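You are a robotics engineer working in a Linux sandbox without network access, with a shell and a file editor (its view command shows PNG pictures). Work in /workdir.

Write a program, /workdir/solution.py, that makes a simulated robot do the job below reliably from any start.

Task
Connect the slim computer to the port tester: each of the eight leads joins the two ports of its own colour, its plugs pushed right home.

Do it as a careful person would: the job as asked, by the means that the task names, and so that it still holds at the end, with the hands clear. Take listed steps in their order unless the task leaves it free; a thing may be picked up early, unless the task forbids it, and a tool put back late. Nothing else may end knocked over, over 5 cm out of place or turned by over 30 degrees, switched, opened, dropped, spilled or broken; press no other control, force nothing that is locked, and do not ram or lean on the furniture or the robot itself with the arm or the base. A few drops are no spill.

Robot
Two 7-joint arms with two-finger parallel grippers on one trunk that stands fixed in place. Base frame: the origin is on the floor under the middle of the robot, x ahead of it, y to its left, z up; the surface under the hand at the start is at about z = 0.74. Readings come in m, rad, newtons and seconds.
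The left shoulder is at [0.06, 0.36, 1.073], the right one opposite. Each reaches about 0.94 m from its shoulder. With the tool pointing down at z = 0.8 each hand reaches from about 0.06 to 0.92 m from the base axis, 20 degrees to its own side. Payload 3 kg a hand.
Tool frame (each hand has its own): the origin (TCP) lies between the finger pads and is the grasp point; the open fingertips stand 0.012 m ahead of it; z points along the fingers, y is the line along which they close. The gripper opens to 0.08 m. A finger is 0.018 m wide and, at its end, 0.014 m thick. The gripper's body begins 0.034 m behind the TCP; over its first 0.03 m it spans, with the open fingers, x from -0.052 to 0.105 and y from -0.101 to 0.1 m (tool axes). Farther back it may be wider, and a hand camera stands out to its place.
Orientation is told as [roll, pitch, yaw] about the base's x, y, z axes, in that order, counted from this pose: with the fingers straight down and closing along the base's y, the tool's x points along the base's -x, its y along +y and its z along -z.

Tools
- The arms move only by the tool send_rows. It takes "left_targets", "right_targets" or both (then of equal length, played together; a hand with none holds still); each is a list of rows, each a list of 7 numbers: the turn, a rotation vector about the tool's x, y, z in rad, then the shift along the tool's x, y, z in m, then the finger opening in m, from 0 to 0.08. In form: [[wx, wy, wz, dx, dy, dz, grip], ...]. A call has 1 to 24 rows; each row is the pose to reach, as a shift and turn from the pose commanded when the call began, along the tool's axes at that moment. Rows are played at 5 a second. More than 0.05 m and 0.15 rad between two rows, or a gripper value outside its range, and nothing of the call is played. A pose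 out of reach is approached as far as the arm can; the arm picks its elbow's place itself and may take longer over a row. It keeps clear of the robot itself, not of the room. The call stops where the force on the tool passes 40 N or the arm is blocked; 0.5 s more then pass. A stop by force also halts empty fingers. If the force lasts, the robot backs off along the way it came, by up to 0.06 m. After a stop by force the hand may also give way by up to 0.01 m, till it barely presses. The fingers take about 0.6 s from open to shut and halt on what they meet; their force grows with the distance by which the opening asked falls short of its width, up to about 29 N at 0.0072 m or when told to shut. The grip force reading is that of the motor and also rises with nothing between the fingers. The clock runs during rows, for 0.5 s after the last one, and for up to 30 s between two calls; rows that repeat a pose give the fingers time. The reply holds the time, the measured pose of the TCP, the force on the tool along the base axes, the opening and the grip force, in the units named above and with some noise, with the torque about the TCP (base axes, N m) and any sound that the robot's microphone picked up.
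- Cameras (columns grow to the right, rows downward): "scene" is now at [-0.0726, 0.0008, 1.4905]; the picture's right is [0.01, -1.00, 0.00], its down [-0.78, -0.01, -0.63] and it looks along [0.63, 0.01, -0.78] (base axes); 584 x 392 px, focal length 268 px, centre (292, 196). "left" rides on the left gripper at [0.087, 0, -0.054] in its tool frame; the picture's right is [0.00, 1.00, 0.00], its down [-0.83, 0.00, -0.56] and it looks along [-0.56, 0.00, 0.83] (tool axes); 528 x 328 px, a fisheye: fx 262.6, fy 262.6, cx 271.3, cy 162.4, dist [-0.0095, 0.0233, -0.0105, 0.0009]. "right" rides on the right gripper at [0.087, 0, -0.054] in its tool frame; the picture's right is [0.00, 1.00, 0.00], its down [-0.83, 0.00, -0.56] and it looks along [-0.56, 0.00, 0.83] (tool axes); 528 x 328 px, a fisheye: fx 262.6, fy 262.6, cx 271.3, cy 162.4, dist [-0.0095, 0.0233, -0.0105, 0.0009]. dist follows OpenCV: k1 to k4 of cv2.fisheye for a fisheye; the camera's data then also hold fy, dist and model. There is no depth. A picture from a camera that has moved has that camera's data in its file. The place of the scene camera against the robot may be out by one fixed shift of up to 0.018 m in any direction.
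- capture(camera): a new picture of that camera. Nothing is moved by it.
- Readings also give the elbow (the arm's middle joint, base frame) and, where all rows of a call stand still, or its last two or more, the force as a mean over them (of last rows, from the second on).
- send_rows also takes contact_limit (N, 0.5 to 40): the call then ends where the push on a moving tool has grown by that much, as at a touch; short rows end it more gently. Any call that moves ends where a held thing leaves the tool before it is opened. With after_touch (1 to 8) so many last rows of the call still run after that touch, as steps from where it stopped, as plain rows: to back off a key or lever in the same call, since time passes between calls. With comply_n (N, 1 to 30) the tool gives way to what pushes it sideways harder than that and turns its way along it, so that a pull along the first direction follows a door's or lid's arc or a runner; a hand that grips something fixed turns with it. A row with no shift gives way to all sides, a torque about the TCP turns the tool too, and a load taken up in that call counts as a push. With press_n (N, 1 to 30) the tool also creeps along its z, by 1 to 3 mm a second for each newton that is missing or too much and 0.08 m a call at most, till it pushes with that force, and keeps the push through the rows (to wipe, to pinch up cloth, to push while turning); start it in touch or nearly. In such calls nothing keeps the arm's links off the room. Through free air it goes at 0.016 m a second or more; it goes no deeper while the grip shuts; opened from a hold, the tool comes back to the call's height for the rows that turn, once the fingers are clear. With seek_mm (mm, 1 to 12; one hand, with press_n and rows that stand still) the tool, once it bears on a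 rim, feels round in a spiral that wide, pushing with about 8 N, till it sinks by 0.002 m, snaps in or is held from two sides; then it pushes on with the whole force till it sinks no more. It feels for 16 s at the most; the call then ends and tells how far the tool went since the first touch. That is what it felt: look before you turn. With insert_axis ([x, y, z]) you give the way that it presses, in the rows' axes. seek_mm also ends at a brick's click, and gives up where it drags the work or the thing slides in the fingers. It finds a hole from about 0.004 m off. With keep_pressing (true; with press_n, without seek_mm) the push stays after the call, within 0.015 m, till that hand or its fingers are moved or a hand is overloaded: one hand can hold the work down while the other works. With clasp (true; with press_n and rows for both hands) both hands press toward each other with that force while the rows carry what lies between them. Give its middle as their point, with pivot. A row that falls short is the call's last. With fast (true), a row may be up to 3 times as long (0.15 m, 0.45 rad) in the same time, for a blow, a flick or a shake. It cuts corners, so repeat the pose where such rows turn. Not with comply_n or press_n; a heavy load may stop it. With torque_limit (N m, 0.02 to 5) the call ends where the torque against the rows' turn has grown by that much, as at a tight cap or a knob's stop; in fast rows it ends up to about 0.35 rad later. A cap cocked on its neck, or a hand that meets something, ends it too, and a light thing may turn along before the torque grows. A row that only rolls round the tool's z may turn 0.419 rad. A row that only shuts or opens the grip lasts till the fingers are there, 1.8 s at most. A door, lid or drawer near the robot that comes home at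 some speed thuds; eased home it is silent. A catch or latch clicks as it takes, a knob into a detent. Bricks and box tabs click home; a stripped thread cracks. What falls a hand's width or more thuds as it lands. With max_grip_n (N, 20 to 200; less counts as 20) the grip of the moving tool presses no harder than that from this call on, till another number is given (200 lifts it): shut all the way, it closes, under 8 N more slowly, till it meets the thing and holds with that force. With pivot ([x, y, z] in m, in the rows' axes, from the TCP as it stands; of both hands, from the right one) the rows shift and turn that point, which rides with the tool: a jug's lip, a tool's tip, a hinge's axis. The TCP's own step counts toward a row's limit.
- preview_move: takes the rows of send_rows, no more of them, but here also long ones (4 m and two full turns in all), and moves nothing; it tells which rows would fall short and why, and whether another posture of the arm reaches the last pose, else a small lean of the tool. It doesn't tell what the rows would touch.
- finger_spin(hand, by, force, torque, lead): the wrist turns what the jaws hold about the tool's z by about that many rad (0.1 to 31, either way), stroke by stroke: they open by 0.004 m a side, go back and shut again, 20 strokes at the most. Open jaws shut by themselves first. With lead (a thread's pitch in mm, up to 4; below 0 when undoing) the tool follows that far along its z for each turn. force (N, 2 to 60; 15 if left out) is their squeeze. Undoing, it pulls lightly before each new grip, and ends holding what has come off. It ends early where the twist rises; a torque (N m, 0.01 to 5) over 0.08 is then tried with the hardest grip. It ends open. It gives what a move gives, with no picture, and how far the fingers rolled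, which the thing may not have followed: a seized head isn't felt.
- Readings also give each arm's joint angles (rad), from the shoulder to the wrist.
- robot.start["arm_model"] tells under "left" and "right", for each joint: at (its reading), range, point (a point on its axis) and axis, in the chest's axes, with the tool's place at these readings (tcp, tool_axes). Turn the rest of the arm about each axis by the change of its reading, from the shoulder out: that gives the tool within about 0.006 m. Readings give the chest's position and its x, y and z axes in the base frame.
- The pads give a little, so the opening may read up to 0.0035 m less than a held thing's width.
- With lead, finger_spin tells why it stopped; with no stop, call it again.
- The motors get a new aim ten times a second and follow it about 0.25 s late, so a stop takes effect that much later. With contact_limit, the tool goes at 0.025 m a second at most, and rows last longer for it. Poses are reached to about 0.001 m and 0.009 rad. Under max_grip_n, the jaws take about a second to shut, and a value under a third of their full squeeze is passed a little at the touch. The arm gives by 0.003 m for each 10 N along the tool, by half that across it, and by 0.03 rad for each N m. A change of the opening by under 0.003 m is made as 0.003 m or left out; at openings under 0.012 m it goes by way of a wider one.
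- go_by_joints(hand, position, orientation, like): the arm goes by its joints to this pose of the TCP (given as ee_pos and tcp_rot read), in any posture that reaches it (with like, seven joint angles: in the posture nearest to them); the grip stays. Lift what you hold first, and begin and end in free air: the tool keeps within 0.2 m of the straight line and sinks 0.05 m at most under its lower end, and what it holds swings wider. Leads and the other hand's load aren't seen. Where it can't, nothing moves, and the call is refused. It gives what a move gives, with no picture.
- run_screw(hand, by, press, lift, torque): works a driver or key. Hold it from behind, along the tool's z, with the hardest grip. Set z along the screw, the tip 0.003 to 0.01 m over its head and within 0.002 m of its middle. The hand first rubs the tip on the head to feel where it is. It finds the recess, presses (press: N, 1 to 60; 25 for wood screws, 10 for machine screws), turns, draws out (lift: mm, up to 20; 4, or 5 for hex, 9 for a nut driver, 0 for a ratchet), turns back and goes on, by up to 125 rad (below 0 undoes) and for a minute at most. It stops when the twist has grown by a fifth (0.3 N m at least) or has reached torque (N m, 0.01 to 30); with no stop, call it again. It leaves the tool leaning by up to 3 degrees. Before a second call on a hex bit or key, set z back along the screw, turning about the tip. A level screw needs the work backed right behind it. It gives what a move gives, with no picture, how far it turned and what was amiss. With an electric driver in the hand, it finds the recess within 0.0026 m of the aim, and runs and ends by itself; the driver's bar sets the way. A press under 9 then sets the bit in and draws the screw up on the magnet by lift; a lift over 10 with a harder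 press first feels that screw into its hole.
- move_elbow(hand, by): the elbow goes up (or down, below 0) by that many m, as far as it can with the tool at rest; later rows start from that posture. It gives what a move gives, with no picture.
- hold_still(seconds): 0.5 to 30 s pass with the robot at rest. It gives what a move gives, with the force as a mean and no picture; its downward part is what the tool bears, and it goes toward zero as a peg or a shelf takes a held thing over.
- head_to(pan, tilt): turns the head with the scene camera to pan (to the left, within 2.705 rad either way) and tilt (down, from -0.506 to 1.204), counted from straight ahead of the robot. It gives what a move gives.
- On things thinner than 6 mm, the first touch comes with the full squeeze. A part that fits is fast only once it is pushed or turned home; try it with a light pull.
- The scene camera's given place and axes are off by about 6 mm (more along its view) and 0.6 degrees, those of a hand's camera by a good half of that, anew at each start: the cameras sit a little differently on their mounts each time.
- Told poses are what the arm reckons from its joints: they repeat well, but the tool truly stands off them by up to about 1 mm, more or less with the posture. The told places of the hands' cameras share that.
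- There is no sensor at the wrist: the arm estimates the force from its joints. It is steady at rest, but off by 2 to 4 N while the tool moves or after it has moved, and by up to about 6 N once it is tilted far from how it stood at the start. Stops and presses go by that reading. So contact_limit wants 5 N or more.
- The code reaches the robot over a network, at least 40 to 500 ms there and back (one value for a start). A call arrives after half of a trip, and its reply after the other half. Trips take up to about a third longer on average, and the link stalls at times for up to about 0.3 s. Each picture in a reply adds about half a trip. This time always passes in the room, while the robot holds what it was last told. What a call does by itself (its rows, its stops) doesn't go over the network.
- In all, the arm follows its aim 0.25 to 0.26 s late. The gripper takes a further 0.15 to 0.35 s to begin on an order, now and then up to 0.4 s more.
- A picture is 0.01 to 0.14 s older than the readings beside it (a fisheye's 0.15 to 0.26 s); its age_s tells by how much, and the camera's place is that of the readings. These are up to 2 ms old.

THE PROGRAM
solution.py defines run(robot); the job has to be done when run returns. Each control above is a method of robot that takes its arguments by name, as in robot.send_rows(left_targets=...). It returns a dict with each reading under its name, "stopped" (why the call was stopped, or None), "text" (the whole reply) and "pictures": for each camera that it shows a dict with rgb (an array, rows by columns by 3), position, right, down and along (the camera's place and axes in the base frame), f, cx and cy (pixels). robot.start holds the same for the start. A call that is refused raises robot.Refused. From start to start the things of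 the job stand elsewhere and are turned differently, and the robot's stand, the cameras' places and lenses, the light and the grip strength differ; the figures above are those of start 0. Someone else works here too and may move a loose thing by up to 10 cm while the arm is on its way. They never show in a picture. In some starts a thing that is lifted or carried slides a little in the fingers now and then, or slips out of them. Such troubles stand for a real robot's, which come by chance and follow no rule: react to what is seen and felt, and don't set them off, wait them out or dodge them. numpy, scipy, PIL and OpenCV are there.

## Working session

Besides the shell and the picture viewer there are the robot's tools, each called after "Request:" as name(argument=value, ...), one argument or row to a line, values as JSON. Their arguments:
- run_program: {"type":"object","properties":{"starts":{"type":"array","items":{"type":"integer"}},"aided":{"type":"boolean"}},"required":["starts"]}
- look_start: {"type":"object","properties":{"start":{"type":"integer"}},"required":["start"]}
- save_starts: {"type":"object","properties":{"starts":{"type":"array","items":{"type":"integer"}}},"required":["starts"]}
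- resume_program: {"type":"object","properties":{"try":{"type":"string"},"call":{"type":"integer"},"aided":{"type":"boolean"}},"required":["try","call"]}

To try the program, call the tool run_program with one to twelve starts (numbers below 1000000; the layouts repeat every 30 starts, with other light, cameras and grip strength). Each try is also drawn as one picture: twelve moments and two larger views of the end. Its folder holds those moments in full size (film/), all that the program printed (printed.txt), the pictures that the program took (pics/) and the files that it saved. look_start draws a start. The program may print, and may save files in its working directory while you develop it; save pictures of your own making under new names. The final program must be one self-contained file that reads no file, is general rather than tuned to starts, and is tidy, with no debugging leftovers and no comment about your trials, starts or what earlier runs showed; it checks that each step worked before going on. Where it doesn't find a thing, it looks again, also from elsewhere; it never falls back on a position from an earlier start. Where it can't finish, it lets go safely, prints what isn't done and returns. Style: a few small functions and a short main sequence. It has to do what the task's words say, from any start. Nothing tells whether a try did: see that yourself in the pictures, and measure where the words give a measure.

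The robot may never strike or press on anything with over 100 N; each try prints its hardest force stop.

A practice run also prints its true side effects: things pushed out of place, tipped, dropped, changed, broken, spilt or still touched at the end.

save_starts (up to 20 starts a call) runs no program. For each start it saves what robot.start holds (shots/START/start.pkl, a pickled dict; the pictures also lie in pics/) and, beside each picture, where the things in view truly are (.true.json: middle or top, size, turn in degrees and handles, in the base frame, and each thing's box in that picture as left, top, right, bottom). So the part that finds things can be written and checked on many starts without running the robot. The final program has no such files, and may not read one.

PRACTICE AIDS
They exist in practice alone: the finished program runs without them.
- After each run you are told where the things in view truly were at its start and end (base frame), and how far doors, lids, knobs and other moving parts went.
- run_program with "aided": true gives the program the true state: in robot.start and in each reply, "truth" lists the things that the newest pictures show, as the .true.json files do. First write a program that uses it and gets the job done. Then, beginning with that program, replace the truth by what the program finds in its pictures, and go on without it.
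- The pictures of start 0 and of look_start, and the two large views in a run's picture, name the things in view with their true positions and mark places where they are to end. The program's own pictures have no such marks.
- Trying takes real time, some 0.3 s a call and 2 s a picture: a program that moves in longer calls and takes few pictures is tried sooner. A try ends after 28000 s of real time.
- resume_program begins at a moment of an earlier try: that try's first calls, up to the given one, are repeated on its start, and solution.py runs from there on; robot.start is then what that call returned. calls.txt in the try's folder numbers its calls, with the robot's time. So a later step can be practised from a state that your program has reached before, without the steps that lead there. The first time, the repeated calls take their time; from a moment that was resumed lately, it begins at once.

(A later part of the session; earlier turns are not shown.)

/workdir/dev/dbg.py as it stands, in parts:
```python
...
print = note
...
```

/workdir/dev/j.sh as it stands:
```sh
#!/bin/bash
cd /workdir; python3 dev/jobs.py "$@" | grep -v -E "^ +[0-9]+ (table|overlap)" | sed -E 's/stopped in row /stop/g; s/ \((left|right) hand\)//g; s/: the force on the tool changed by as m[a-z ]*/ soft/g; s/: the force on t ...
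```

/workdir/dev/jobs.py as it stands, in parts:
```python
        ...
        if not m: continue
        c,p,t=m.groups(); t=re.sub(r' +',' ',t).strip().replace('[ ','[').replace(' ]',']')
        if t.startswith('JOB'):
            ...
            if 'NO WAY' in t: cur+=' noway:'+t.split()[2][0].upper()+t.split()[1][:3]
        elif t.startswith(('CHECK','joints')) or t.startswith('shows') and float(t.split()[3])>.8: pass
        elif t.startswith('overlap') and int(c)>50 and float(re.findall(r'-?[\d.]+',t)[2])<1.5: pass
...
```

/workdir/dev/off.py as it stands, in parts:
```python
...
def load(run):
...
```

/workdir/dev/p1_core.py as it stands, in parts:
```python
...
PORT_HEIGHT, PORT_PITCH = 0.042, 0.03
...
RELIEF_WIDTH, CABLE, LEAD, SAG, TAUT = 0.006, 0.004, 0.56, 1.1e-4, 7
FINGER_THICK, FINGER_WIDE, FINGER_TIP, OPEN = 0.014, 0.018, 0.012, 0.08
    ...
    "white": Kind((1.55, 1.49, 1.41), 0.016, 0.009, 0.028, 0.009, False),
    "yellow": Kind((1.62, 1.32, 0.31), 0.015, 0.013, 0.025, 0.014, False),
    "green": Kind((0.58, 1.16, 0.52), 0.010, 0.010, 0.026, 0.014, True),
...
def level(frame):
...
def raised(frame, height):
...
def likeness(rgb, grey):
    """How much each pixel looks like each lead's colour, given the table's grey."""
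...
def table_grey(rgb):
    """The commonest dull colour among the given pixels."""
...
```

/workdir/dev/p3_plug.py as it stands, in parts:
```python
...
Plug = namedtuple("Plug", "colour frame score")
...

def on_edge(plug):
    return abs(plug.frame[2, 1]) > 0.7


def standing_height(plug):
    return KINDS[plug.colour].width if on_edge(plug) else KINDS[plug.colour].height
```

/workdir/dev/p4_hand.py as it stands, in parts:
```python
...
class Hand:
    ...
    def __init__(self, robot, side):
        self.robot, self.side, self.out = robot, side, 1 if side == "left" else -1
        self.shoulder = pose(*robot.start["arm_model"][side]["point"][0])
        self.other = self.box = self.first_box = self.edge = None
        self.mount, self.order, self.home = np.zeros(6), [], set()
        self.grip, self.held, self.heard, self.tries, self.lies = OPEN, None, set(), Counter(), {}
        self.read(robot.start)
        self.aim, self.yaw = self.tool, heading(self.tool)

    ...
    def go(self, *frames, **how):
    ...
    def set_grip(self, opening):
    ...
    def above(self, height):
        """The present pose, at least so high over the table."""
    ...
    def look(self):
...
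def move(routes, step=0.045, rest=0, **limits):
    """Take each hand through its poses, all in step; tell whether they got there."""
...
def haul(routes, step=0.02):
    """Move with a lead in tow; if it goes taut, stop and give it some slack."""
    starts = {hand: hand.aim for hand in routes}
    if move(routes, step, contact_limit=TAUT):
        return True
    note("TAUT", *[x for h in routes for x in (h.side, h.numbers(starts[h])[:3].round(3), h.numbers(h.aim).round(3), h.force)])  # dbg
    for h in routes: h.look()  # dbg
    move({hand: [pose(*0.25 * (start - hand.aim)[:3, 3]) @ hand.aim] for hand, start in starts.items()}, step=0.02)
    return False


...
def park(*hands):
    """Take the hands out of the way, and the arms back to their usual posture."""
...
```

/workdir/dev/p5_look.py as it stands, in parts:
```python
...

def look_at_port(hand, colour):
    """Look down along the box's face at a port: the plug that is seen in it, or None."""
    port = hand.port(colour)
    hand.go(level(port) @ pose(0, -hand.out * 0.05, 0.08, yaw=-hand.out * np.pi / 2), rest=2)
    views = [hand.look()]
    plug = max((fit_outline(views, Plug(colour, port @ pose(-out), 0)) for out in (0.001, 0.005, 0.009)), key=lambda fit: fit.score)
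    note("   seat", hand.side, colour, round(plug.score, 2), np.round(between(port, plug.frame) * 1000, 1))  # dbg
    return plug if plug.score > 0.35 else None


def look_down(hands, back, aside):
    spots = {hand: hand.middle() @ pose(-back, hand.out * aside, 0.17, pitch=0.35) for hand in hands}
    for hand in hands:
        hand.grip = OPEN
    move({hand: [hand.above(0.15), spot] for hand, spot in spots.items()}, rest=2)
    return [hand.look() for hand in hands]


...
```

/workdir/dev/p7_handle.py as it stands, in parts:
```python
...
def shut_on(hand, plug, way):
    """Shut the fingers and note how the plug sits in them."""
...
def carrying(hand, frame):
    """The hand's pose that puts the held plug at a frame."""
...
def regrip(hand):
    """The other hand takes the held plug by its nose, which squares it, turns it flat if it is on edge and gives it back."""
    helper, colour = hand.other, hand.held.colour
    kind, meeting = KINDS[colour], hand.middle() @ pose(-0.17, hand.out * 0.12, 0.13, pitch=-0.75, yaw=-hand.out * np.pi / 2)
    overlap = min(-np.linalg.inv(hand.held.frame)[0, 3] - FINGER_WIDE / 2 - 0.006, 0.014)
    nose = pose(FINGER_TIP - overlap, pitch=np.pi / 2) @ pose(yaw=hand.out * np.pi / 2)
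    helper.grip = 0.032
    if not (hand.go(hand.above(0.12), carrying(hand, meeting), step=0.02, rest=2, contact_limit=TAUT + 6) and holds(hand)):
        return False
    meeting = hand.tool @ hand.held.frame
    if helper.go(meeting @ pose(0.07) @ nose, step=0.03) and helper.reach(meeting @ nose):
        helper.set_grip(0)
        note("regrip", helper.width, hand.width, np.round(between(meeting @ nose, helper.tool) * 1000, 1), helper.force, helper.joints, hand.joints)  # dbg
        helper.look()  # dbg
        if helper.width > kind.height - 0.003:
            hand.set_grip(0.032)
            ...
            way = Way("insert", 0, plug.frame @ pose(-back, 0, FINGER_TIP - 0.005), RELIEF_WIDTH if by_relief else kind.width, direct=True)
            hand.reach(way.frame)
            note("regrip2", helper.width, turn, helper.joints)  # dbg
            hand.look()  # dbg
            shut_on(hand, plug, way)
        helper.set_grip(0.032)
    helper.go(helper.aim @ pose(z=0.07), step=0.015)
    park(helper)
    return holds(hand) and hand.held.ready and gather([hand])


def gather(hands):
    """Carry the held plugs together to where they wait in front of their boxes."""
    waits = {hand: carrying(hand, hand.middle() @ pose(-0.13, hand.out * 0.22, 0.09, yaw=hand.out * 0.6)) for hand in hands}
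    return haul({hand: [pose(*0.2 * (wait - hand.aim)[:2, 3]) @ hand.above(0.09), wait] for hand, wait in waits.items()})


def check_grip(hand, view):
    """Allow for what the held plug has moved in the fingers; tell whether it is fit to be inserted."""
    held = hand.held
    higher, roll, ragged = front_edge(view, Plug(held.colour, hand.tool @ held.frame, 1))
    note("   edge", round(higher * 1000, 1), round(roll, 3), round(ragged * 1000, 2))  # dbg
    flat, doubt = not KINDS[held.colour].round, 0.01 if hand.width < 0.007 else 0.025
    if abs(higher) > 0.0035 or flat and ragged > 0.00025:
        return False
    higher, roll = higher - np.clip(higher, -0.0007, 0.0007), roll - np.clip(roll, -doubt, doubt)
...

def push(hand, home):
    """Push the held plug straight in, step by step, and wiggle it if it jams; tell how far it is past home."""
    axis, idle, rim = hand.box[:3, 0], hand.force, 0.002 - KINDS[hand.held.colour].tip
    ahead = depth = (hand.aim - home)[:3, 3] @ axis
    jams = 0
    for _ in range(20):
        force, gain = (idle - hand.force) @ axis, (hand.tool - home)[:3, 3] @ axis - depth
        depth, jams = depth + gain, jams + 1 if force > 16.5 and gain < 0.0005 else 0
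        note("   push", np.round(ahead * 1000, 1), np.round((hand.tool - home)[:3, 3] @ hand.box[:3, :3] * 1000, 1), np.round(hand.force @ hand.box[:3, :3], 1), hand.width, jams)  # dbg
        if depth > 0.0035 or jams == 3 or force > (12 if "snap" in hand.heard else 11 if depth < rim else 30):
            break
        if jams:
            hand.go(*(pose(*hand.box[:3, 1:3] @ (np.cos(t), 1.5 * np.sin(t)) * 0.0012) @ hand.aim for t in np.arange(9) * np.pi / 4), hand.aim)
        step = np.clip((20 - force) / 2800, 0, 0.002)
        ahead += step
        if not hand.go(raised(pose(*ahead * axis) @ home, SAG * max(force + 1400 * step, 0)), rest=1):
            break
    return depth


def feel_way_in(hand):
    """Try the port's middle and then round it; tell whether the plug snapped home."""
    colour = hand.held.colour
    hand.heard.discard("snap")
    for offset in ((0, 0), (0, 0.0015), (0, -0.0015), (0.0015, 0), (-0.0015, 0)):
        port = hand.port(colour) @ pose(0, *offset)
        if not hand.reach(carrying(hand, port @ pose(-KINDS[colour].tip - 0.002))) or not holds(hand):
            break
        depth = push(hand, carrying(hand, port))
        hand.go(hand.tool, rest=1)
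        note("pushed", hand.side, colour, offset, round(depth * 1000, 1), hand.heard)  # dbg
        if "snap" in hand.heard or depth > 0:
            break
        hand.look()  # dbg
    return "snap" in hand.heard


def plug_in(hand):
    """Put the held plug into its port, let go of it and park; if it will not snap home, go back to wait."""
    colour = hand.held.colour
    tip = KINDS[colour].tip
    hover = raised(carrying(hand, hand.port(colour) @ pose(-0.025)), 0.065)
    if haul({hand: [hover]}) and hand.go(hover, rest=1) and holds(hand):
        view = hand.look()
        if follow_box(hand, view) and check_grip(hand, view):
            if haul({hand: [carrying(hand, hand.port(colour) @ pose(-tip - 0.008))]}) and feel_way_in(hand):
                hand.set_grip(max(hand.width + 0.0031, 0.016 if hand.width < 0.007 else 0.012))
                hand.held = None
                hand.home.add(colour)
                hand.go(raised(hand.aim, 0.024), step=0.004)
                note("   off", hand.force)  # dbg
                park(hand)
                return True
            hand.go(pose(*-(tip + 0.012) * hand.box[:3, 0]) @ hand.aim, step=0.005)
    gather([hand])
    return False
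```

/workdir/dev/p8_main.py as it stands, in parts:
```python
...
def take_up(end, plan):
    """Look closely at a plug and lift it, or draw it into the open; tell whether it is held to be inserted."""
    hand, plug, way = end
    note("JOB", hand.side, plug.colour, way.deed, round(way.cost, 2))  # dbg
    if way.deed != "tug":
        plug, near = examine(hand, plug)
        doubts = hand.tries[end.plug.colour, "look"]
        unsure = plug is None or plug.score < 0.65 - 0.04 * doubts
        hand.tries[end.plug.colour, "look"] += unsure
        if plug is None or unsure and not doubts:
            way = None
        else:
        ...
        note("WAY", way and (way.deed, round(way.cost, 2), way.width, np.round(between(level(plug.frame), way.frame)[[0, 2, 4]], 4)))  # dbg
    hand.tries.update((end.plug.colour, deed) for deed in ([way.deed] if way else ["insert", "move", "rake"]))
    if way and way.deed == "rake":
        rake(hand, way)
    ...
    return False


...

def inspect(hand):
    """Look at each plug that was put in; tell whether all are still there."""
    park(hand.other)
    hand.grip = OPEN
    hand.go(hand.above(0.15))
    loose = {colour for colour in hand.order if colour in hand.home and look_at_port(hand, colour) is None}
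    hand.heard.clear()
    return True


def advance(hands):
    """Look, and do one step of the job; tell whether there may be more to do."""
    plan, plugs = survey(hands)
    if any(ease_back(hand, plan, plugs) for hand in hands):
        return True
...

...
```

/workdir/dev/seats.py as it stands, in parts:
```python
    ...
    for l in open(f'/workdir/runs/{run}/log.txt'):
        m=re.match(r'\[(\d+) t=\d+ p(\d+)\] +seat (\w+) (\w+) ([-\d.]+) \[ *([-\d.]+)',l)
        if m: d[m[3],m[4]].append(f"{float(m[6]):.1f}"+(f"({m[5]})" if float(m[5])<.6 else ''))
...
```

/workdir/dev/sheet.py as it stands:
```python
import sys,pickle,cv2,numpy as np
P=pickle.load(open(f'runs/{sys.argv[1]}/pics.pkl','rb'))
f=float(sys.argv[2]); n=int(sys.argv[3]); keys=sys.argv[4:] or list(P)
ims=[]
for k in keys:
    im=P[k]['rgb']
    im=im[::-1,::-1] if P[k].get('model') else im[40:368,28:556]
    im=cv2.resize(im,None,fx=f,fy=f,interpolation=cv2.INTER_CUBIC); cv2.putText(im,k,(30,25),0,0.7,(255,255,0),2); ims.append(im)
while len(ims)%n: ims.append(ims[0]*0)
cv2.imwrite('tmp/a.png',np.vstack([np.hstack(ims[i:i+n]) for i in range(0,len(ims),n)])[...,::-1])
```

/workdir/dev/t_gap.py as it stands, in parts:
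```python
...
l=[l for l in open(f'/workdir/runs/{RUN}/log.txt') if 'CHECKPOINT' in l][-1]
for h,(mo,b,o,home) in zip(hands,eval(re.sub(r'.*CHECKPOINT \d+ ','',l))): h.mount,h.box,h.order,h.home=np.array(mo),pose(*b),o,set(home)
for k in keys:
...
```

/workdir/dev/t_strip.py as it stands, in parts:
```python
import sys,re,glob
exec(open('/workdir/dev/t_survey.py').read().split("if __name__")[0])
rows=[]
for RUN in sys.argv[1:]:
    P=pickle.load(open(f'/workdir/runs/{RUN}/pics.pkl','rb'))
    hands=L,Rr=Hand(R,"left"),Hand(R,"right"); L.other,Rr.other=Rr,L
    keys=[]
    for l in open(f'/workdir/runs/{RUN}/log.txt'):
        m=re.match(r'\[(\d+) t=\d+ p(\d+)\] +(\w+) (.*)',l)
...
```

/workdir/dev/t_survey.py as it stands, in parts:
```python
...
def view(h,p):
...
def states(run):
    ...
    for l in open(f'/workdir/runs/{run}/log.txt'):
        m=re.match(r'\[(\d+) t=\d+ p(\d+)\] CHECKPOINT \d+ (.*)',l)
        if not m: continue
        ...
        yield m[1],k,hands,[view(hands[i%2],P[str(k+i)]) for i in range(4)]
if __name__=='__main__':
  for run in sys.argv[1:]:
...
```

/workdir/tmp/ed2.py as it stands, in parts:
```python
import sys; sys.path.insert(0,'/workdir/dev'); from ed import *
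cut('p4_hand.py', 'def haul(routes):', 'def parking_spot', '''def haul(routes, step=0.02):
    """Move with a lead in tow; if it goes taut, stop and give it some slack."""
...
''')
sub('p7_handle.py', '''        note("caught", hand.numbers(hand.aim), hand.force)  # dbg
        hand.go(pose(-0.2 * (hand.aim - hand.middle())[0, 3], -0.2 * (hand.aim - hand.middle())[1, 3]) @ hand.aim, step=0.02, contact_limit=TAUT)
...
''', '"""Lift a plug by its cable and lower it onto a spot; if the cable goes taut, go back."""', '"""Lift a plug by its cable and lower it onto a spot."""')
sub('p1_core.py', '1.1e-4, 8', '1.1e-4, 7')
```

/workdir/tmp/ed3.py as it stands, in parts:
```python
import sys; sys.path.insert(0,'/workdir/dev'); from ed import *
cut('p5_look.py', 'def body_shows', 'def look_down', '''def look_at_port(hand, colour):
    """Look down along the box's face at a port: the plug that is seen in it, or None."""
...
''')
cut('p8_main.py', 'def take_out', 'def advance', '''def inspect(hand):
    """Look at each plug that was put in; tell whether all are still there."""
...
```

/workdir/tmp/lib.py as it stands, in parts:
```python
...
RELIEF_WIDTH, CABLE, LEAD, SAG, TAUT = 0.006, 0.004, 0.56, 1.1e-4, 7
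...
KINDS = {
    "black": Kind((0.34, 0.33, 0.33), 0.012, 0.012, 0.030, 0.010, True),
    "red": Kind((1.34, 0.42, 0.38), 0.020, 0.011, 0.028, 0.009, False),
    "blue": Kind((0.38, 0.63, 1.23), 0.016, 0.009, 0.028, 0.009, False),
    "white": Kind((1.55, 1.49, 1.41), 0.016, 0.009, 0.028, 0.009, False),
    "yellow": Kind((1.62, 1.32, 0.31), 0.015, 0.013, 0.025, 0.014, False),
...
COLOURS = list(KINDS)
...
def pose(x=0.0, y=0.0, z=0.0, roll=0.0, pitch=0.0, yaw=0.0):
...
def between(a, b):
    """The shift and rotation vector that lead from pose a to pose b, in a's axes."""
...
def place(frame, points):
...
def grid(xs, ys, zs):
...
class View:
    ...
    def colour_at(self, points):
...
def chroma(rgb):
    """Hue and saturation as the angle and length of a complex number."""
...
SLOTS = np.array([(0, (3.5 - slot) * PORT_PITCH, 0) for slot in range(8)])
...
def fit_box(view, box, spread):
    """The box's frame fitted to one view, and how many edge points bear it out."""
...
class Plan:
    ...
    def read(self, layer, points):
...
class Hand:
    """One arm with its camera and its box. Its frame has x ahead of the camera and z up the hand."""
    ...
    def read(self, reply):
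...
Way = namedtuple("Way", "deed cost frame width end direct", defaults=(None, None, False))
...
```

```bash
cd /workdir && python3 - <<'EOF'
import sys; sys.path.insert(0,'/workdir/dev'); from ed import *
sub('jobs.py', "t=re.sub(r' +',' ',t).strip()", "t=re.sub(r'np.float64\\(([^)]*)\\)',r'\\1',re.sub(r' +',' ',t)).strip()",
 "elif t.startswith(('CHECK','joints'))", "elif t.startswith('TAUT'): cur+=' TAUT'\n        elif t.startswith('seat'): cur+=''\n        elif t.startswith(('CHECK','joints'))")
EOF
python3 dev/sheet.py 038_start151 1 3 28 36 83 99 100 25 && cp tmp/a.png tmp/b.png && python3 dev/sheet.py 038_start150 1 3 158 159 160 && python3 -c "
import cv2,numpy as np
cv2.imwrite('tmp/a.png',np.vstack([cv2.imread('tmp/b.png'),cv2.imread('tmp/a.png')]))"; W=220 dev/j.sh 038_start151 | sed -n 5,30p
```

```text
   52 shoved [-23.2 3.6 -1.7] [-1. 1.7 1.1]
 BOXl196[13.6, 10.5, -0.2, -95.2]
60 p26 Lgre move 1.4: fit0.83 move(1.4 b21 p0.34) w8.5 <stop2 soft> TAUT <stop2 soft> TAUT put
86 p34 Lgre move 2.2: fit0.82 move(2.2 b21 p0.34) w8.3 <stop2 soft> TAUT <stop2 soft> TAUT put
113 p42 Lblu move 3.0: fit0.9 move(2.51 b27) w15.0 put
138 p49 Rgre rake 3.8: fit0.82 rake len0.064
160 p57 Lblu insert 0.71: fit0.9 insert(0.71 b39) r5.8 w5.8
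172 p59 Rblu insert 0.0: fit0.88 insert(0.0 b23) w15.2 e0.2/-0.056 OK3.1 e0.1/-0.001 OK1.3 <right far> BOXl170[2.2, 2.0, -0.2, -19.6]
235 p69 Rora insert 1.12: fit0.79 insert(1.25 b28) dn1.3 w8.6
245 p71 Lora insert 0.0: fit0.83 insert(0.0 b21) w8.6 e-0.3/-0.121 ~ OK2.0 e-0.1/-0.056 OK0.3
312 p81 Lgre insert 0.26: fit0.82 insert(0.26 b25 p0.34) w8.6 <stop2 soft> TAUT <stop1 soft> TAUT put
341 p89 Lgre rake 0.8: fit0.82 rake len0.052
363 p97 Lgre insert 1.06: fit0.83 insert(1.49 b28 p0.34) w8.6 <stop2 soft> TAUT <stop2 soft> TAUT put
395 p105 Lgre rake 1.6: fit0.82 rake dn1.6 len0.077
417 p113 Lyel insert 0.0: fit0.87 insert(0.0 b20) w14.2
426 p115 Ryel insert 0.0: fit0.89 insert(0.0 b20) w14.2 e0.0/0.005 ~ OK1.2 e-0.4/-0.0 OK1.8 BOXl148[1.1, 0.5, -3.6, -10.2]
495 p125 Lgre insert 1.86: fit0.82 insert(1.92 b25 p0.34) w8.6
505 p127 Rgre insert 0.06: fit0.82 insert(0.12 b28) w9.0 e0.2/-0.036 ~ OK0.1 e1.5/-0.122 OK1.3
575 p137 Lpin insert 1.0: fit0.8 insert(1.0 b21) w8.5
585 p139 Rpin insert 0.0: fit0.8 insert(0.0 b21) w9.0 e0.2/-0.04 ~ OK1.0 e0.5/-0.056 OK2.0
651 p149 Lbla insert 1.0: fit0.86 insert(1.0 b25) w10.6
660 p151 Rbla insert 0.0: fit0.86 insert(0.0 b25) w10.9 e-0.8/0.044 OK3.2 e-0.8/-0.015 ~ OK2.8 <right far> <right far>
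724 p161 Rred insert 1.03: fit0.91 insert(0.37 b39) r5.9 w5.9
736 p163 Lred insert 0.21: fit0.91 insert(0.21 b39) r5.8 w5.8 e0.5/-0.023 OK0.8 e-0.5/0.005 OK0.7
801 p173 Lwhi insert 0.21: fit0.82 insert(0.21 b39) r5.8 w5.8
812 p175 Rwhi insert 0.0: fit0.8 insert(0.0 b23) w15.2 e0.4/0.0 OK0.5 e0.2/-0.025 OK1.0 <right far> <right far>
```

View /workdir/tmp/a.png

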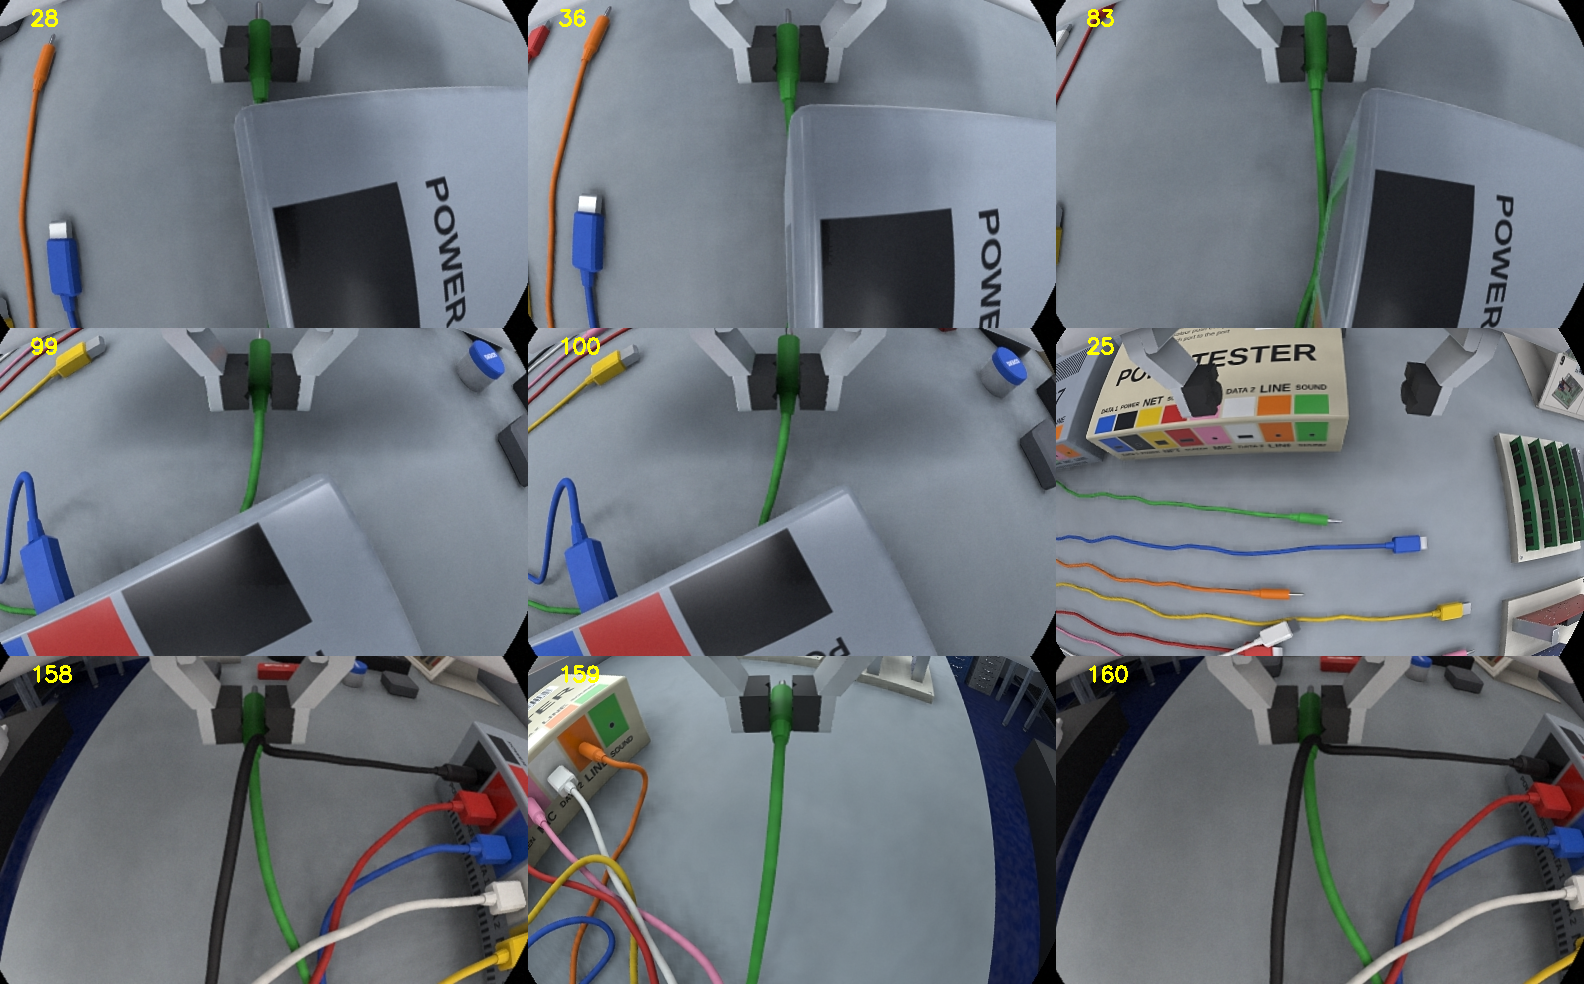

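```bash
cd /workdir && cat > dev/seatlib.py <<'EOF'
import sys,re,glob
exec(open('/workdir/dev/t_survey.py').read().split("if __name__")[0])
def seat_views(RUN):
    P=pickle.load(open(f'/workdir/runs/{RUN}/pics.pkl','rb'))
    hands=L,Rr=Hand(R,"left"),Hand(R,"right"); L.other,Rr.other=Rr,L
    lines=open(f'/workdir/runs/{RUN}/log.txt').read().split('\n')
    cps=[(i,l) for i,l in enumerate(lines) if 'CHECKPOINT' in l]
    for i,l in enumerate(lines):
        m=re.match(r'\[(\d+) t=\d+ p(\d+)\] +seat (\w+) (\w+)',l)
        if not m: continue
        cp=next((c for j,c in cps if j>i),cps[-1][1])
        for h,(mo,b,o,home) in zip(hands,eval(re.sub(r'.*CHECKPOINT \d+ ','',cp))): h.mount,h.box,h.order,h.home=np.array(mo),pose(*b),o,set(home)
        h=L if m[3]=='left' else Rr
        yield int(m[2])-1,h,m[4],view(h,P[str(int(m[2])-1)]),i>cps[-1][0]
EOF
cat > tmp/t1.py <<'EOF'
exec(open('/workdir/dev/seatlib.py').read())
rows=[]
for RUN in sys.argv[1:]:
    row=[]
    for k,h,c,v,last in seat_views(RUN):
        if not last: continue
        box,sup=fit_box(v,h.box,[3e-3,1e-3,1e-3,1e-3,1e-3,0.02])
        print(RUN[-3:],h.side[0],c[:3],sup,np.round(between(h.box,box)*1000,1)) if c in('black','green') else 0
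        port=box@pose(*SLOTS[h.order.index(c)])
        pts=place(port,grid(np.linspace(.008,-.04,168),np.linspace(.014,-.014,98),[KINDS[c].height/2-.001])).reshape(168,-1,3)
        im=np.uint8(v.colour_at(pts).clip(0,255)).copy(); im[28,::6]=(0,255,255); im[28+int(KINDS[c].body*3500),::6]=(0,255,255); row.append(im)
    rows.append(np.hstack(row))
cv2.imwrite('tmp/a.png',np.vstack(rows)[...,::-1])
EOF
python3 tmp/t1.py 038_start{150,151,155,156,160,161}
```

```text
150 l bla 109 [ 0.3 -0.7  0.  -0.7  1.4 -0.8]
150 l gre 42 [ 0.1 -0.3 -0.2 -0.9  1.9 -2.3]
150 r bla 41 [-1.2 -0.2 -0.2  0.5  0.1 -1.2]
150 r gre 107 [-0.2 -0.5  0.2 -0.8 -2.2 -1.1]
151 l bla 93 [-0.3 -0.1 -0.2 -2.6  1.5 -0.8]
151 l gre 40 [-0.8  1.7  0.4 -0.2  1.7 -1.7]
151 r bla 47 [ 1.   1.1  0.5  0.1 -1.1 -4. ]
151 r gre 97 [ 0.3  0.7 -0.2  1.3  0.2 -2.2]
155 l bla 91 [ 0.1  1.2 -0.8  0.3  3.   1. ]
155 l gre 29 [-0.7 -0.7 -0.6 -0.   1.3  0.8]
155 r bla 37 [ 0.3  0.3 -0.3  0.2  0.7 -1.8]
155 r gre 96 [-0.1  0.1 -0.3 -0.2  2.2 -2.1]
156 l bla 78 [ 0.3 -0.4 -0.3 -1.6 -2.9  1.4]
156 l gre 40 [-0.2  0.1 -0.2 -0.2 -0.1 -1.7]
156 r bla 34 [-0.4  0.3 -0.   0.2  1.7 -1.3]
156 r gre 105 [ 0.   0.5 -0.1  0.4  1.3 -1.1]
160 l bla 101 [-0.5 -0.3 -1.2 -1.   0.6 -1.3]
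160 l gre 46 [ 0.1 -0.1 -1.2 -0.2  0.1 -1.5]
160 r bla 49 [ 0.3  0.6 -1.2  0.1  1.6 -1.7]
160 r gre 87 [ 0.2  0.8 -0.5  1.2  2.  -0.8]
161 l bla 82 [-0.6  0.5 -0.4 -2.4 -0.8  1.1]
161 l gre 28 [1.1 1.3 0.8 0.4 1.5 0.1]
161 r bla 37 [ 0.2  1.1 -0.6  0.2  0.5  1. ]
161 r gre 96 [ 0.4  1.1 -0.9  0.   1.6  0.8]
```

View /workdir/tmp/a.png

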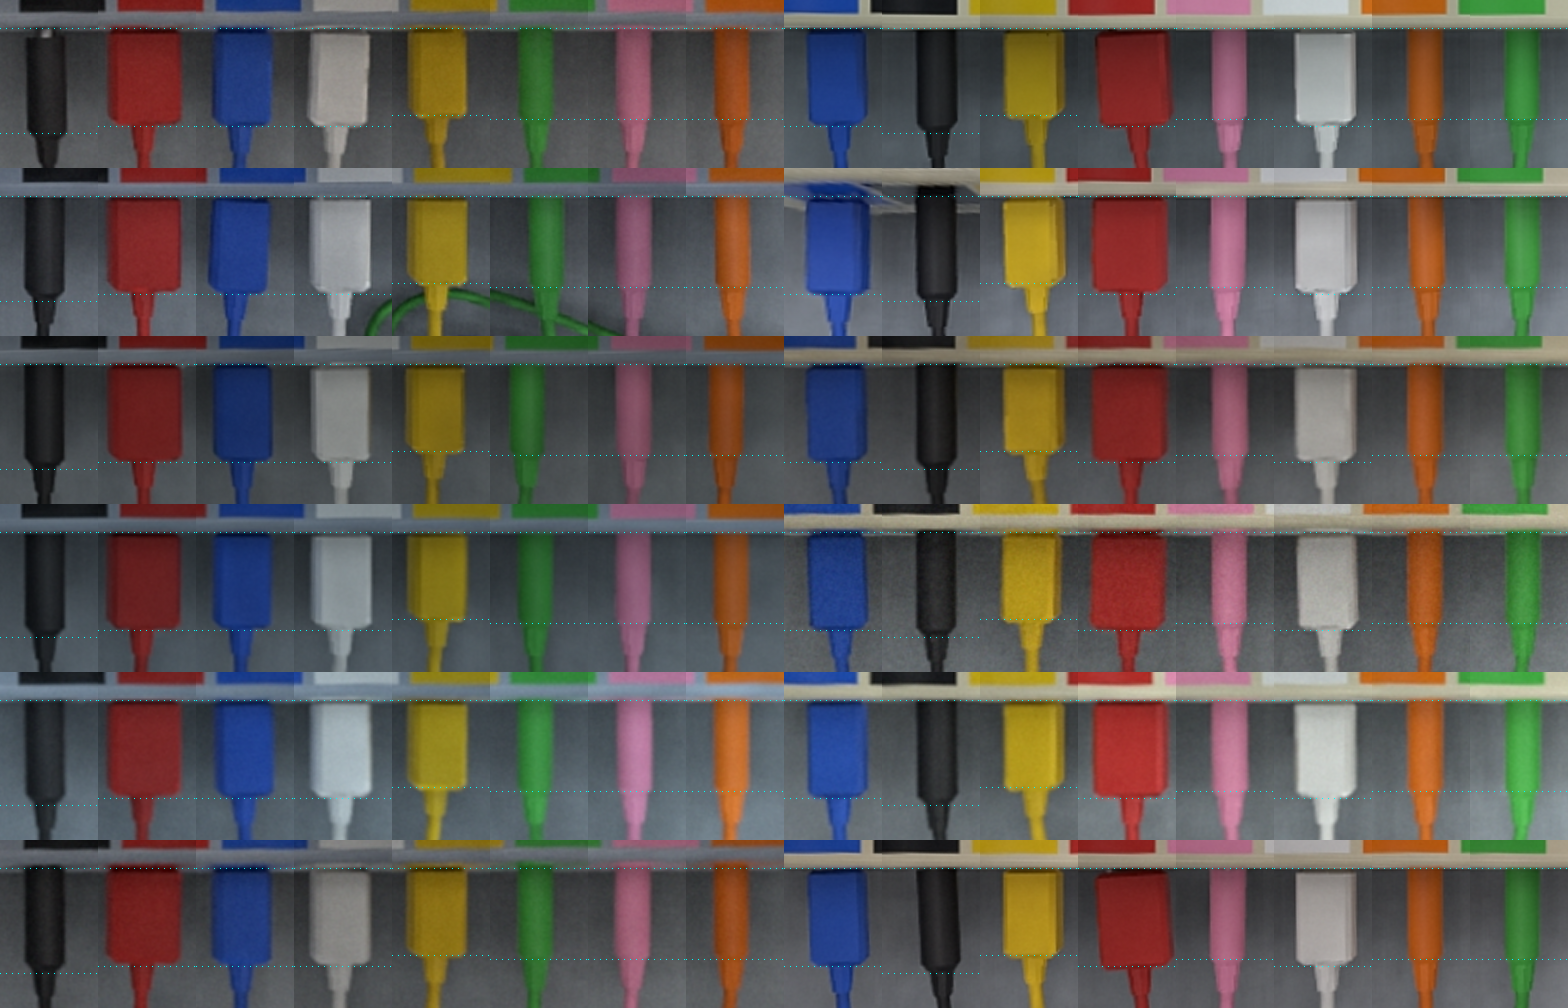

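```bash
cd /workdir && cat > tmp/t2.py <<'EOF'
exec(open('/workdir/dev/seatlib.py').read())
from collections import defaultdict
def measure(v,port,c):
    kd=KINDS[c]; outs=np.arange(-0.002,0.045,0.0002)
    def prof(ys,z): return v.colour_at(place(port,grid(-outs,ys,[z])).reshape(len(outs),-1,3)).mean(1)
    top=prof(np.array([-1,0,1])*0.0015,kd.height/2)
    ref=np.median(top[(outs>.012)&(outs<.024)],0)
    un=np.linalg.norm(top-ref,axis=1) if c in('black','white') else -(chroma(top)/chroma(kd.tint)).real/top.sum(1)
    r=-gaussian_filter1d(un,2,order=1); m=(outs<0.012)
    front=outs[m][r[m].argmax()]
    fl=np.array([-1,1])*(kd.width/2-(0.0008 if kd.round else 0.002))
    side=v.colour_at(place(port,grid(-outs,fl,[0 if kd.round else kd.height/2-.001])).reshape(len(outs),-1,3))
    ref=np.median(side[(outs>.012)&(outs<.024)],0)
    un=np.linalg.norm(side-ref,axis=2).mean(1)
    r=gaussian_filter1d(un,2,order=1); m=(outs>kd.body-.003)&(outs<kd.body+.012)
    return front*1000,(outs[m][r[m].argmax()]-kd.body)*1000
for RUN in sys.argv[1:]:
    d=defaultdict(list)
    for k,h,c,v,last in seat_views(RUN):
        box,sup=fit_box(v,h.box,[3e-3,1e-3,1e-3,1e-3,1e-3,0.02])
        d[h.side,c].append("%.1f/%.1f"%measure(v,box@pose(*SLOTS[h.order.index(c)]),c))
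    for s in ('left','right'):
        print(RUN[-3:],s[0],*[f"{c[:3]} {'>'.join(d[s,c]):17}" for c in COLOURS],sep='|')
EOF
python3 tmp/t2.py 038_start{150,151,155,156,160,161}; for r in 150 161; do grep -B7 "pushed right red" runs/038_start$r/log.txt | cut -c1-120; done
```

```text
150|l|bla -0.2/-0.8>2.6/2.4|red 0.2/-0.4>0.4/-0.2|blu 0.0/-0.4>0.4/0.0 |whi 1.2/-0.4>1.6/0.0 |yel 0.2/0.8>0.0/1.0  |gre -0.4/0.8>-0.4/0.6|pin -0.2/1.8>-0.8/1.4|ora -1.0/0.8>-0.2/1.0
150|r|bla 0.0/-0.8>0.0/-0.6|red 0.6/-0.2>0.8/0.0 |blu 0.4/-0.4>0.4/-0.8|whi 1.4/-0.4>1.6/-0.2|yel 0.4/0.4>0.6/1.2  |gre 0.4/0.6>0.4/1.0  |pin 0.4/1.0>0.4/1.6  |ora 0.4/1.4>0.4/1.4  
151|l|bla -0.6/-1.8>0.2/-1.0|red 0.4/-0.4>0.4/-0.6|blu -1.6/-2.0>0.6/-0.6|whi 1.2/-0.4>1.2/-0.6|yel -0.2/0.4>0.4/1.0 |gre -0.2/8.2>0.4/4.0 |pin -0.4/1.2>0.0/1.6 |ora -0.4/0.2>0.2/0.2 
151|r|bla -0.2/-0.6>-0.2/-0.6|red 0.4/-0.2>0.2/-0.4|blu 0.2/0.2>1.0/0.4  |whi 1.4/-0.4>1.4/-0.2|yel 0.2/0.8>0.4/1.0  |gre 0.0/0.8>0.2/0.4  |pin 0.2/1.2>0.2/1.4  |ora 0.2/1.0>0.2/1.0  
155|l|bla -0.6/-1.2>-0.2/-1.0|red 0.4/-0.2>0.2/-0.2|blu 0.0/-0.4>0.2/-0.2|whi 1.6/0.0>1.6/-0.2 |yel 0.0/0.6>0.2/0.8  |gre 0.0/0.8>0.2/10.0 |pin -0.2/1.6>-0.2/1.2|ora 0.2/1.0>0.2/9.8  
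155|r|bla -0.2/-0.8>-0.4/-0.8|red 0.2/-0.2>0.2/0.0 |blu -0.2/-0.4>0.4/-1.0|whi 1.2/-0.4>1.4/0.0 |yel 0.2/0.8>0.2/0.6  |gre -0.2/0.6>0.2/0.6 |pin 0.0/1.4>-0.2/2.0 |ora -0.4/0.6>0.0/0.6 
156|l|bla -0.4/-0.4>0.0/-1.0|red 0.4/-0.2>0.4/-0.2|blu 0.6/0.2>0.4/-0.2 |whi 1.2/-0.2>1.4/-0.8|yel 0.4/1.0>0.4/0.6  |gre 0.2/0.4>0.4/0.6  |pin -0.2/1.2>0.0/1.4 |ora 0.2/1.8>0.4/0.6  
156|r|bla -0.8/-0.4>-1.0/-1.0|red 0.0/0.0>-0.2/0.2 |blu -0.2/-0.2>-0.4/-0.8|whi 1.4/-0.2>1.6/-0.2|yel 0.0/0.8>0.2/1.0  |gre -1.0/1.0>-0.4/0.8|pin -0.6/1.4>-0.8/1.6|ora -0.6/0.8>-0.6/0.8
160|l|bla -0.4/-1.0>-0.2/-1.2|red 0.0/-0.8>0.4/-0.6|blu 0.2/-0.2>0.4/-0.4|whi 1.2/-0.2>1.2/-0.2|yel 0.6/1.0>0.2/1.2  |gre 0.2/0.6>-0.2/0.4 |pin -0.4/1.6>-0.6/1.2|ora -0.2/0.0>-0.2/0.2
160|r|bla 0.0/-0.6>-0.2/-0.6|red 0.2/0.0>0.6/-0.2 |blu 0.4/0.4>0.4/-0.2 |whi 1.4/-0.2>1.4/0.0 |yel 0.4/1.4>0.4/1.0  |gre -0.2/0.8>0.2/0.8 |pin -0.2/1.6>0.0/1.6 |ora -0.2/0.8>0.0/0.6 
161|l|bla -1.4/-1.6>-1.2/-1.4|red -0.4/-0.8>-0.4/-0.6|blu -0.2/-1.0>-0.2/-0.4|whi 1.4/-0.2>1.2/-0.4|yel 0.0/0.4>-0.2/0.6 |gre -0.8/0.2>-1.2/-0.4|pin -1.2/1.2>-1.4/0.6|ora -1.0/0.0>-1.4/0.0
161|r|bla 0.4/-1.2>-0.2/7.4|red 0.6/-0.2>0.4/0.4 |blu 0.2/-0.8>0.4/-1.0|whi 1.4/-0.6>1.4/-0.4|yel 0.4/1.0>0.4/0.8  |gre 0.2/0.6>0.2/0.8  |pin 0.2/1.6>0.0/1.8  |ora 0.4/1.0>0.0/0.8  
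[285 t=497 p65]    push -5.0 [-7.4  0.1  0.7] [-6.9 -1.4  1.5] 0.019 0
[286 t=498 p65]    push -3.0 [-6.2 -0.   0.6] [-7.8 -2.3  1.5] 0.019 0
[287 t=499 p65]    push -1.0 [-5.   0.1  1. ] [-11.6  -2.7   3.8] 0.019 0
[288 t=500 p65]    push 1.0 [-4.7 -0.   0.9] [-15.4  -4.6   2.8] 0.019 0
[289 t=500 p65]    reply: heard: snap
[289 t=500 p65]    push 2.4 [-0.9 -0.4  1.2] [-8.9 -0.5 -1. ] 0.019 0
[290 t=501 p65]    push 4.4 [-0.8 -0.3  1.1] [-15.2  -2.8   3.2] 0.019 0
[291 t=502 p65] pushed right red (0, 0) -0.8 {'snap'}
[570 t=1068 p133]    push -7.0 [-8.9  0.9  0.7] [-7.2 -0.6  1.3] 0.0192 0
[571 t=1070 p133]    push -5.0 [-7.3  1.   1. ] [-9.4 -1.   2.4] 0.0192 0
[572 t=1070 p133]    push -3.0 [-6.9  1.1  1.1] [-11.5  -1.3   1.6] 0.0192 0
[573 t=1071 p133]    push -1.0 [-5.9  1.2  1. ] [-16.6  -1.9   3.1] 0.0192 0
[574 t=1072 p133]    reply: heard: snap
[574 t=1072 p133]    push 0.4 [-2.1  1.   1. ] [-9.8 -0.3 -0. ] 0.0192 0
[575 t=1073 p133]    push 2.4 [-2.  1.  1.] [-15.1  -2.4   2.5] 0.0192 0
[576 t=1074 p133] pushed right red (0, 0) -2.0 {'snap'}
```

```bash
cd /workdir && cat > tmp/ed4.py <<'EOF'
import sys; sys.path.insert(0,'/workdir/dev'); from ed import *
sub('p1_core.py', '0.015, 0.013, 0.025, 0.014, False', '0.015, 0.013, 0.026, 0.014, False')
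cut('p3_plug.py', 'def on_edge', 'def standing_height', '''def port_gap(view, port, colour):
    """How far a plug stands out of its port, by a round body's front edge or a flat one's rear edge; None if it is gone."""
    kind, outs = KINDS[colour], np.arange(-0.002, 0.012, 0.0002)
    edge, aside = (0, 0.0015) if kind.round else (kind.body, kind.width / 2 - 0.002)
    body = view.colour_at(place(port, grid(-np.arange(0.012, 0.026, 0.001), [-0.003, 0, 0.003], [kind.height / 2 - 0.001])))
    table = view.colour_at(place(port, grid(np.linspace(-0.1, -0.01, 10), np.linspace(-0.05, 0.05, 10), [-PORT_HEIGHT])))
    like = likeness(body, table_grey(table))[:, COLOURS.index(colour)]
    note("   body", colour, round(float(like.mean()), 2))  # dbg
    if like.mean() < 0.35:
        return None
    rgb = view.colour_at(place(port, grid(-edge - outs, [-aside, aside], [kind.height / 2 - 0.001])).reshape(-1, 2, 3))
    rise = gaussian_filter1d(np.linalg.norm(rgb - like @ body / like.sum(), axis=2).mean(1), 2, order=1)
    return outs[rise.argmin() if kind.round else rise.argmax()]


def on_edge(plug):
    return abs(plug.frame[2, 1]) > 0.7


''')
cut('p5_look.py', 'def look_at_port', 'def look_down', '''def look_at_port(hand, colour):
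    """Look down along the box's face at a port, for the gap between it and its plug."""
    hand.grip = OPEN
    hand.go(hand.above(0.12), level(hand.port(colour)) @ pose(0, -hand.out * 0.045, 0.08, yaw=-hand.out * np.pi / 2), rest=2)
    view = hand.look()
    box = fit_box(view, hand.box, [3e-3, 1e-3, 1e-3, 1e-3, 1e-3, 0.02])[0]
    gap = port_gap(view, box @ pose(*SLOTS[hand.order.index(colour)]), colour)
    note("   seat", hand.side, colour, gap and round(gap * 1000, 1))  # dbg
    return gap


''')
cut('p8_main.py', 'def inspect', 'def advance', '''def inspect(hand):
    """Look at each plug that was put in and push back those that have crept out; tell whether all were right home."""
    park(hand.other)
    gaps = {colour: look_at_port(hand, colour) for colour in hand.order if colour in hand.home}
    faults = [colour for colour, gap in gaps.items() if gap is None or gap > 0.0011 and hand.tries[colour, "press"] < 2]
    for colour in faults:
        hand.tries[colour, "press"] += 1
        if gaps[colour] is None or not press_home(hand, colour, gaps[colour]):
            hand.home.remove(colour)
    hand.heard.clear()
    return not faults


''')
sub('p8_main.py', '''    hand.tries.update((end.plug.colour, deed)''', '''    attempts = sum(hand.tries[end.plug.colour, deed] for deed in ("insert", "move", "tug"))
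    hand.pull = min(TAUT + 1.5 * attempts, 2 * TAUT) if hand.home or hand.other.home else 3 * TAUT
    hand.tries.update((end.plug.colour, deed)''')
sub('p4_hand.py', 'if move(routes, step, contact_limit=TAUT):', 'if move(routes, step, contact_limit=max(hand.pull for hand in routes)):',
  'self.grip, self.held, self.heard, self.tries, self.lies = OPEN, None, set(), Counter(), {}', 'self.grip, self.pull, self.held = OPEN, TAUT, None\n        self.heard, self.tries, self.lies = set(), Counter(), {}')
sub('p7_handle.py', 'contact_limit=TAUT + 6)', 'contact_limit=hand.pull + 6)',
'''def push(hand, home):
    """Push the held plug straight in, step by step, and wiggle it if it jams; tell how far it is past home."""
''', '''def push(hand, home, latched=False):
    """Push the held plug straight in, step by step, and wiggle it if it jams; tell how far it is past home."""
    hand.heard.discard("snap")
''', '(12 if "snap" in hand.heard else', '(12 if latched or "snap" in hand.heard else',
'''            break
    return depth
''', '''            break
    hand.go(hand.tool, rest=1)
    return depth
''', '''        hand.go(hand.tool, rest=1)
        note("pushed"''', '''        note("pushed"''',
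'''    colour = hand.held.colour
    hand.heard.discard("snap")
''', '''    colour = hand.held.colour
''', '''        if "snap" in hand.heard or depth > 0:
            break
        hand.look()  # dbg
    return "snap" in hand.heard
''', '''        if "snap" in hand.heard or depth > 0:
            return "snap" in hand.heard
        hand.look()  # dbg
    return False


def release(hand):
    """Open the fingers no wider than the neighbouring plugs allow, and slip them off upward."""
    hand.set_grip(max(hand.width + 0.0031, 0.016 if hand.width < 0.007 else 0.012) if hand.held else hand.grip)
    hand.held = None
    hand.go(raised(hand.aim, 0.024), step=0.004)
    note("   off", hand.force)  # dbg
''', '''                hand.set_grip(max(hand.width + 0.0031, 0.016 if hand.width < 0.007 else 0.012))
                hand.held = None
                hand.home.add(colour)
                hand.go(raised(hand.aim, 0.024), step=0.004)
                note("   off", hand.force)  # dbg
''', '''                hand.home.add(colour)
                release(hand)
''', '''    gather([hand])
    return False
''', '''    gather([hand])
    return False


def press_home(hand, colour, gap):
    """Take a plug that has crept out of its port by its strain relief and push it back; tell whether it was there."""
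    plug = Plug(colour, hand.port(colour) @ pose(-gap), 1)
    way = Way("insert", 0, plug.frame @ pose(-0.04, 0, FINGER_TIP - 0.006), RELIEF_WIDTH)
    hand.grip = 0.016
    hand.go(hand.above(0.12), raised(way.frame, 0.07), raised(way.frame, 0.02), step=0.02)
    note("PRESS", hand.side, colour, gap)  # dbg
    if hand.go(way.frame, step=0.003, rest=1, contact_limit=9) and shut_on(hand, plug, way):
        push(hand, carrying(hand, hand.port(colour)), latched=gap < 0.004)
    there = hand.width > 0.002
    release(hand)
    return there
''')
EOF
python3 tmp/ed4.py && dev/mk.sh e7 && cat > tmp/t2.py <<'EOF'
exec(open('/workdir/dev/seatlib.py').read())
from collections import defaultdict
B=defaultdict(list)
def note(*a):
    if a[0].strip()=='body': B[a[1]].append(a[2])
G=defaultdict(list)
for RUN in sys.argv[1:]:
    for k,h,c,v,last in seat_views(RUN):
        box,sup=fit_box(v,h.box,[3e-3,1e-3,1e-3,1e-3,1e-3,0.02])
        g=port_gap(v,box@pose(*SLOTS[h.order.index(c)]),c); G[c].append(round(float(g*1000),1) if g is not None else 99)
        for out in (0.002,0.008):
            g=port_gap(v,box@pose(*SLOTS[h.order.index(c)])@pose(out),c); B[c].pop(); G[c,out].append(round(float(g*1000),1) if g is not None else 99)
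for c in COLOURS: print(c,sorted(G[c])[:2],np.median(G[c]),sorted(G[c])[-4:],'body',sorted(B[c])[:3], [ (min(G[c,o]),max(G[c,o])) for o in (.002,.008)])
EOF
python3 tmp/t2.py 038_start{150,151,155,156,160,161}
```

```text
black [-1.8, -1.4] -0.2 [0.0, 0.2, 0.2, 0.4] body [0.83, 0.88, 0.89] [(-1.4, 2.4), (4.6, 8.4)]
red [-0.8, -0.6] -0.2 [0.0, 0.0, 0.2, 0.4] body [1.0, 1.0, 1.0] [(1.2, 2.4), (7.2, 8.4)]
blue [-1.0, -1.0] -0.4 [0.2, 0.4, 0.4, 5.2] body [1.0, 1.0, 1.0] [(-0.2, 2.4), (5.8, 8.4)]
white [-0.8, -0.6] -0.2 [0.0, 0.0, 0.0, 0.2] body [1.0, 1.0, 1.0] [(1.2, 2.2), (7.2, 8.2)]
yellow [-0.6, -0.6] -0.2 [0.0, 0.0, 0.2, 0.4] body [1.0, 1.0, 1.0] [(1.4, 2.4), (6.6, 8.6)]
green [-1.6, -1.4] -0.4 [-0.2, -0.2, -0.2, -0.2] body [0.67, 0.8, 1.0] [(0.0, 1.8), (6.2, 8.0)]
pink [-1.6, -1.4] -1.0 [1.2, 1.2, 3.2, 4.0] body [1.0, 1.0, 1.0] [(0.2, 6.0), (6.2, 10.8)]
orange [-1.6, -1.4] -0.6 [-0.2, -0.2, 0.0, 0.0] body [0.67, 0.95, 1.0] [(-0.2, 2.0), (5.8, 8.0)]
```

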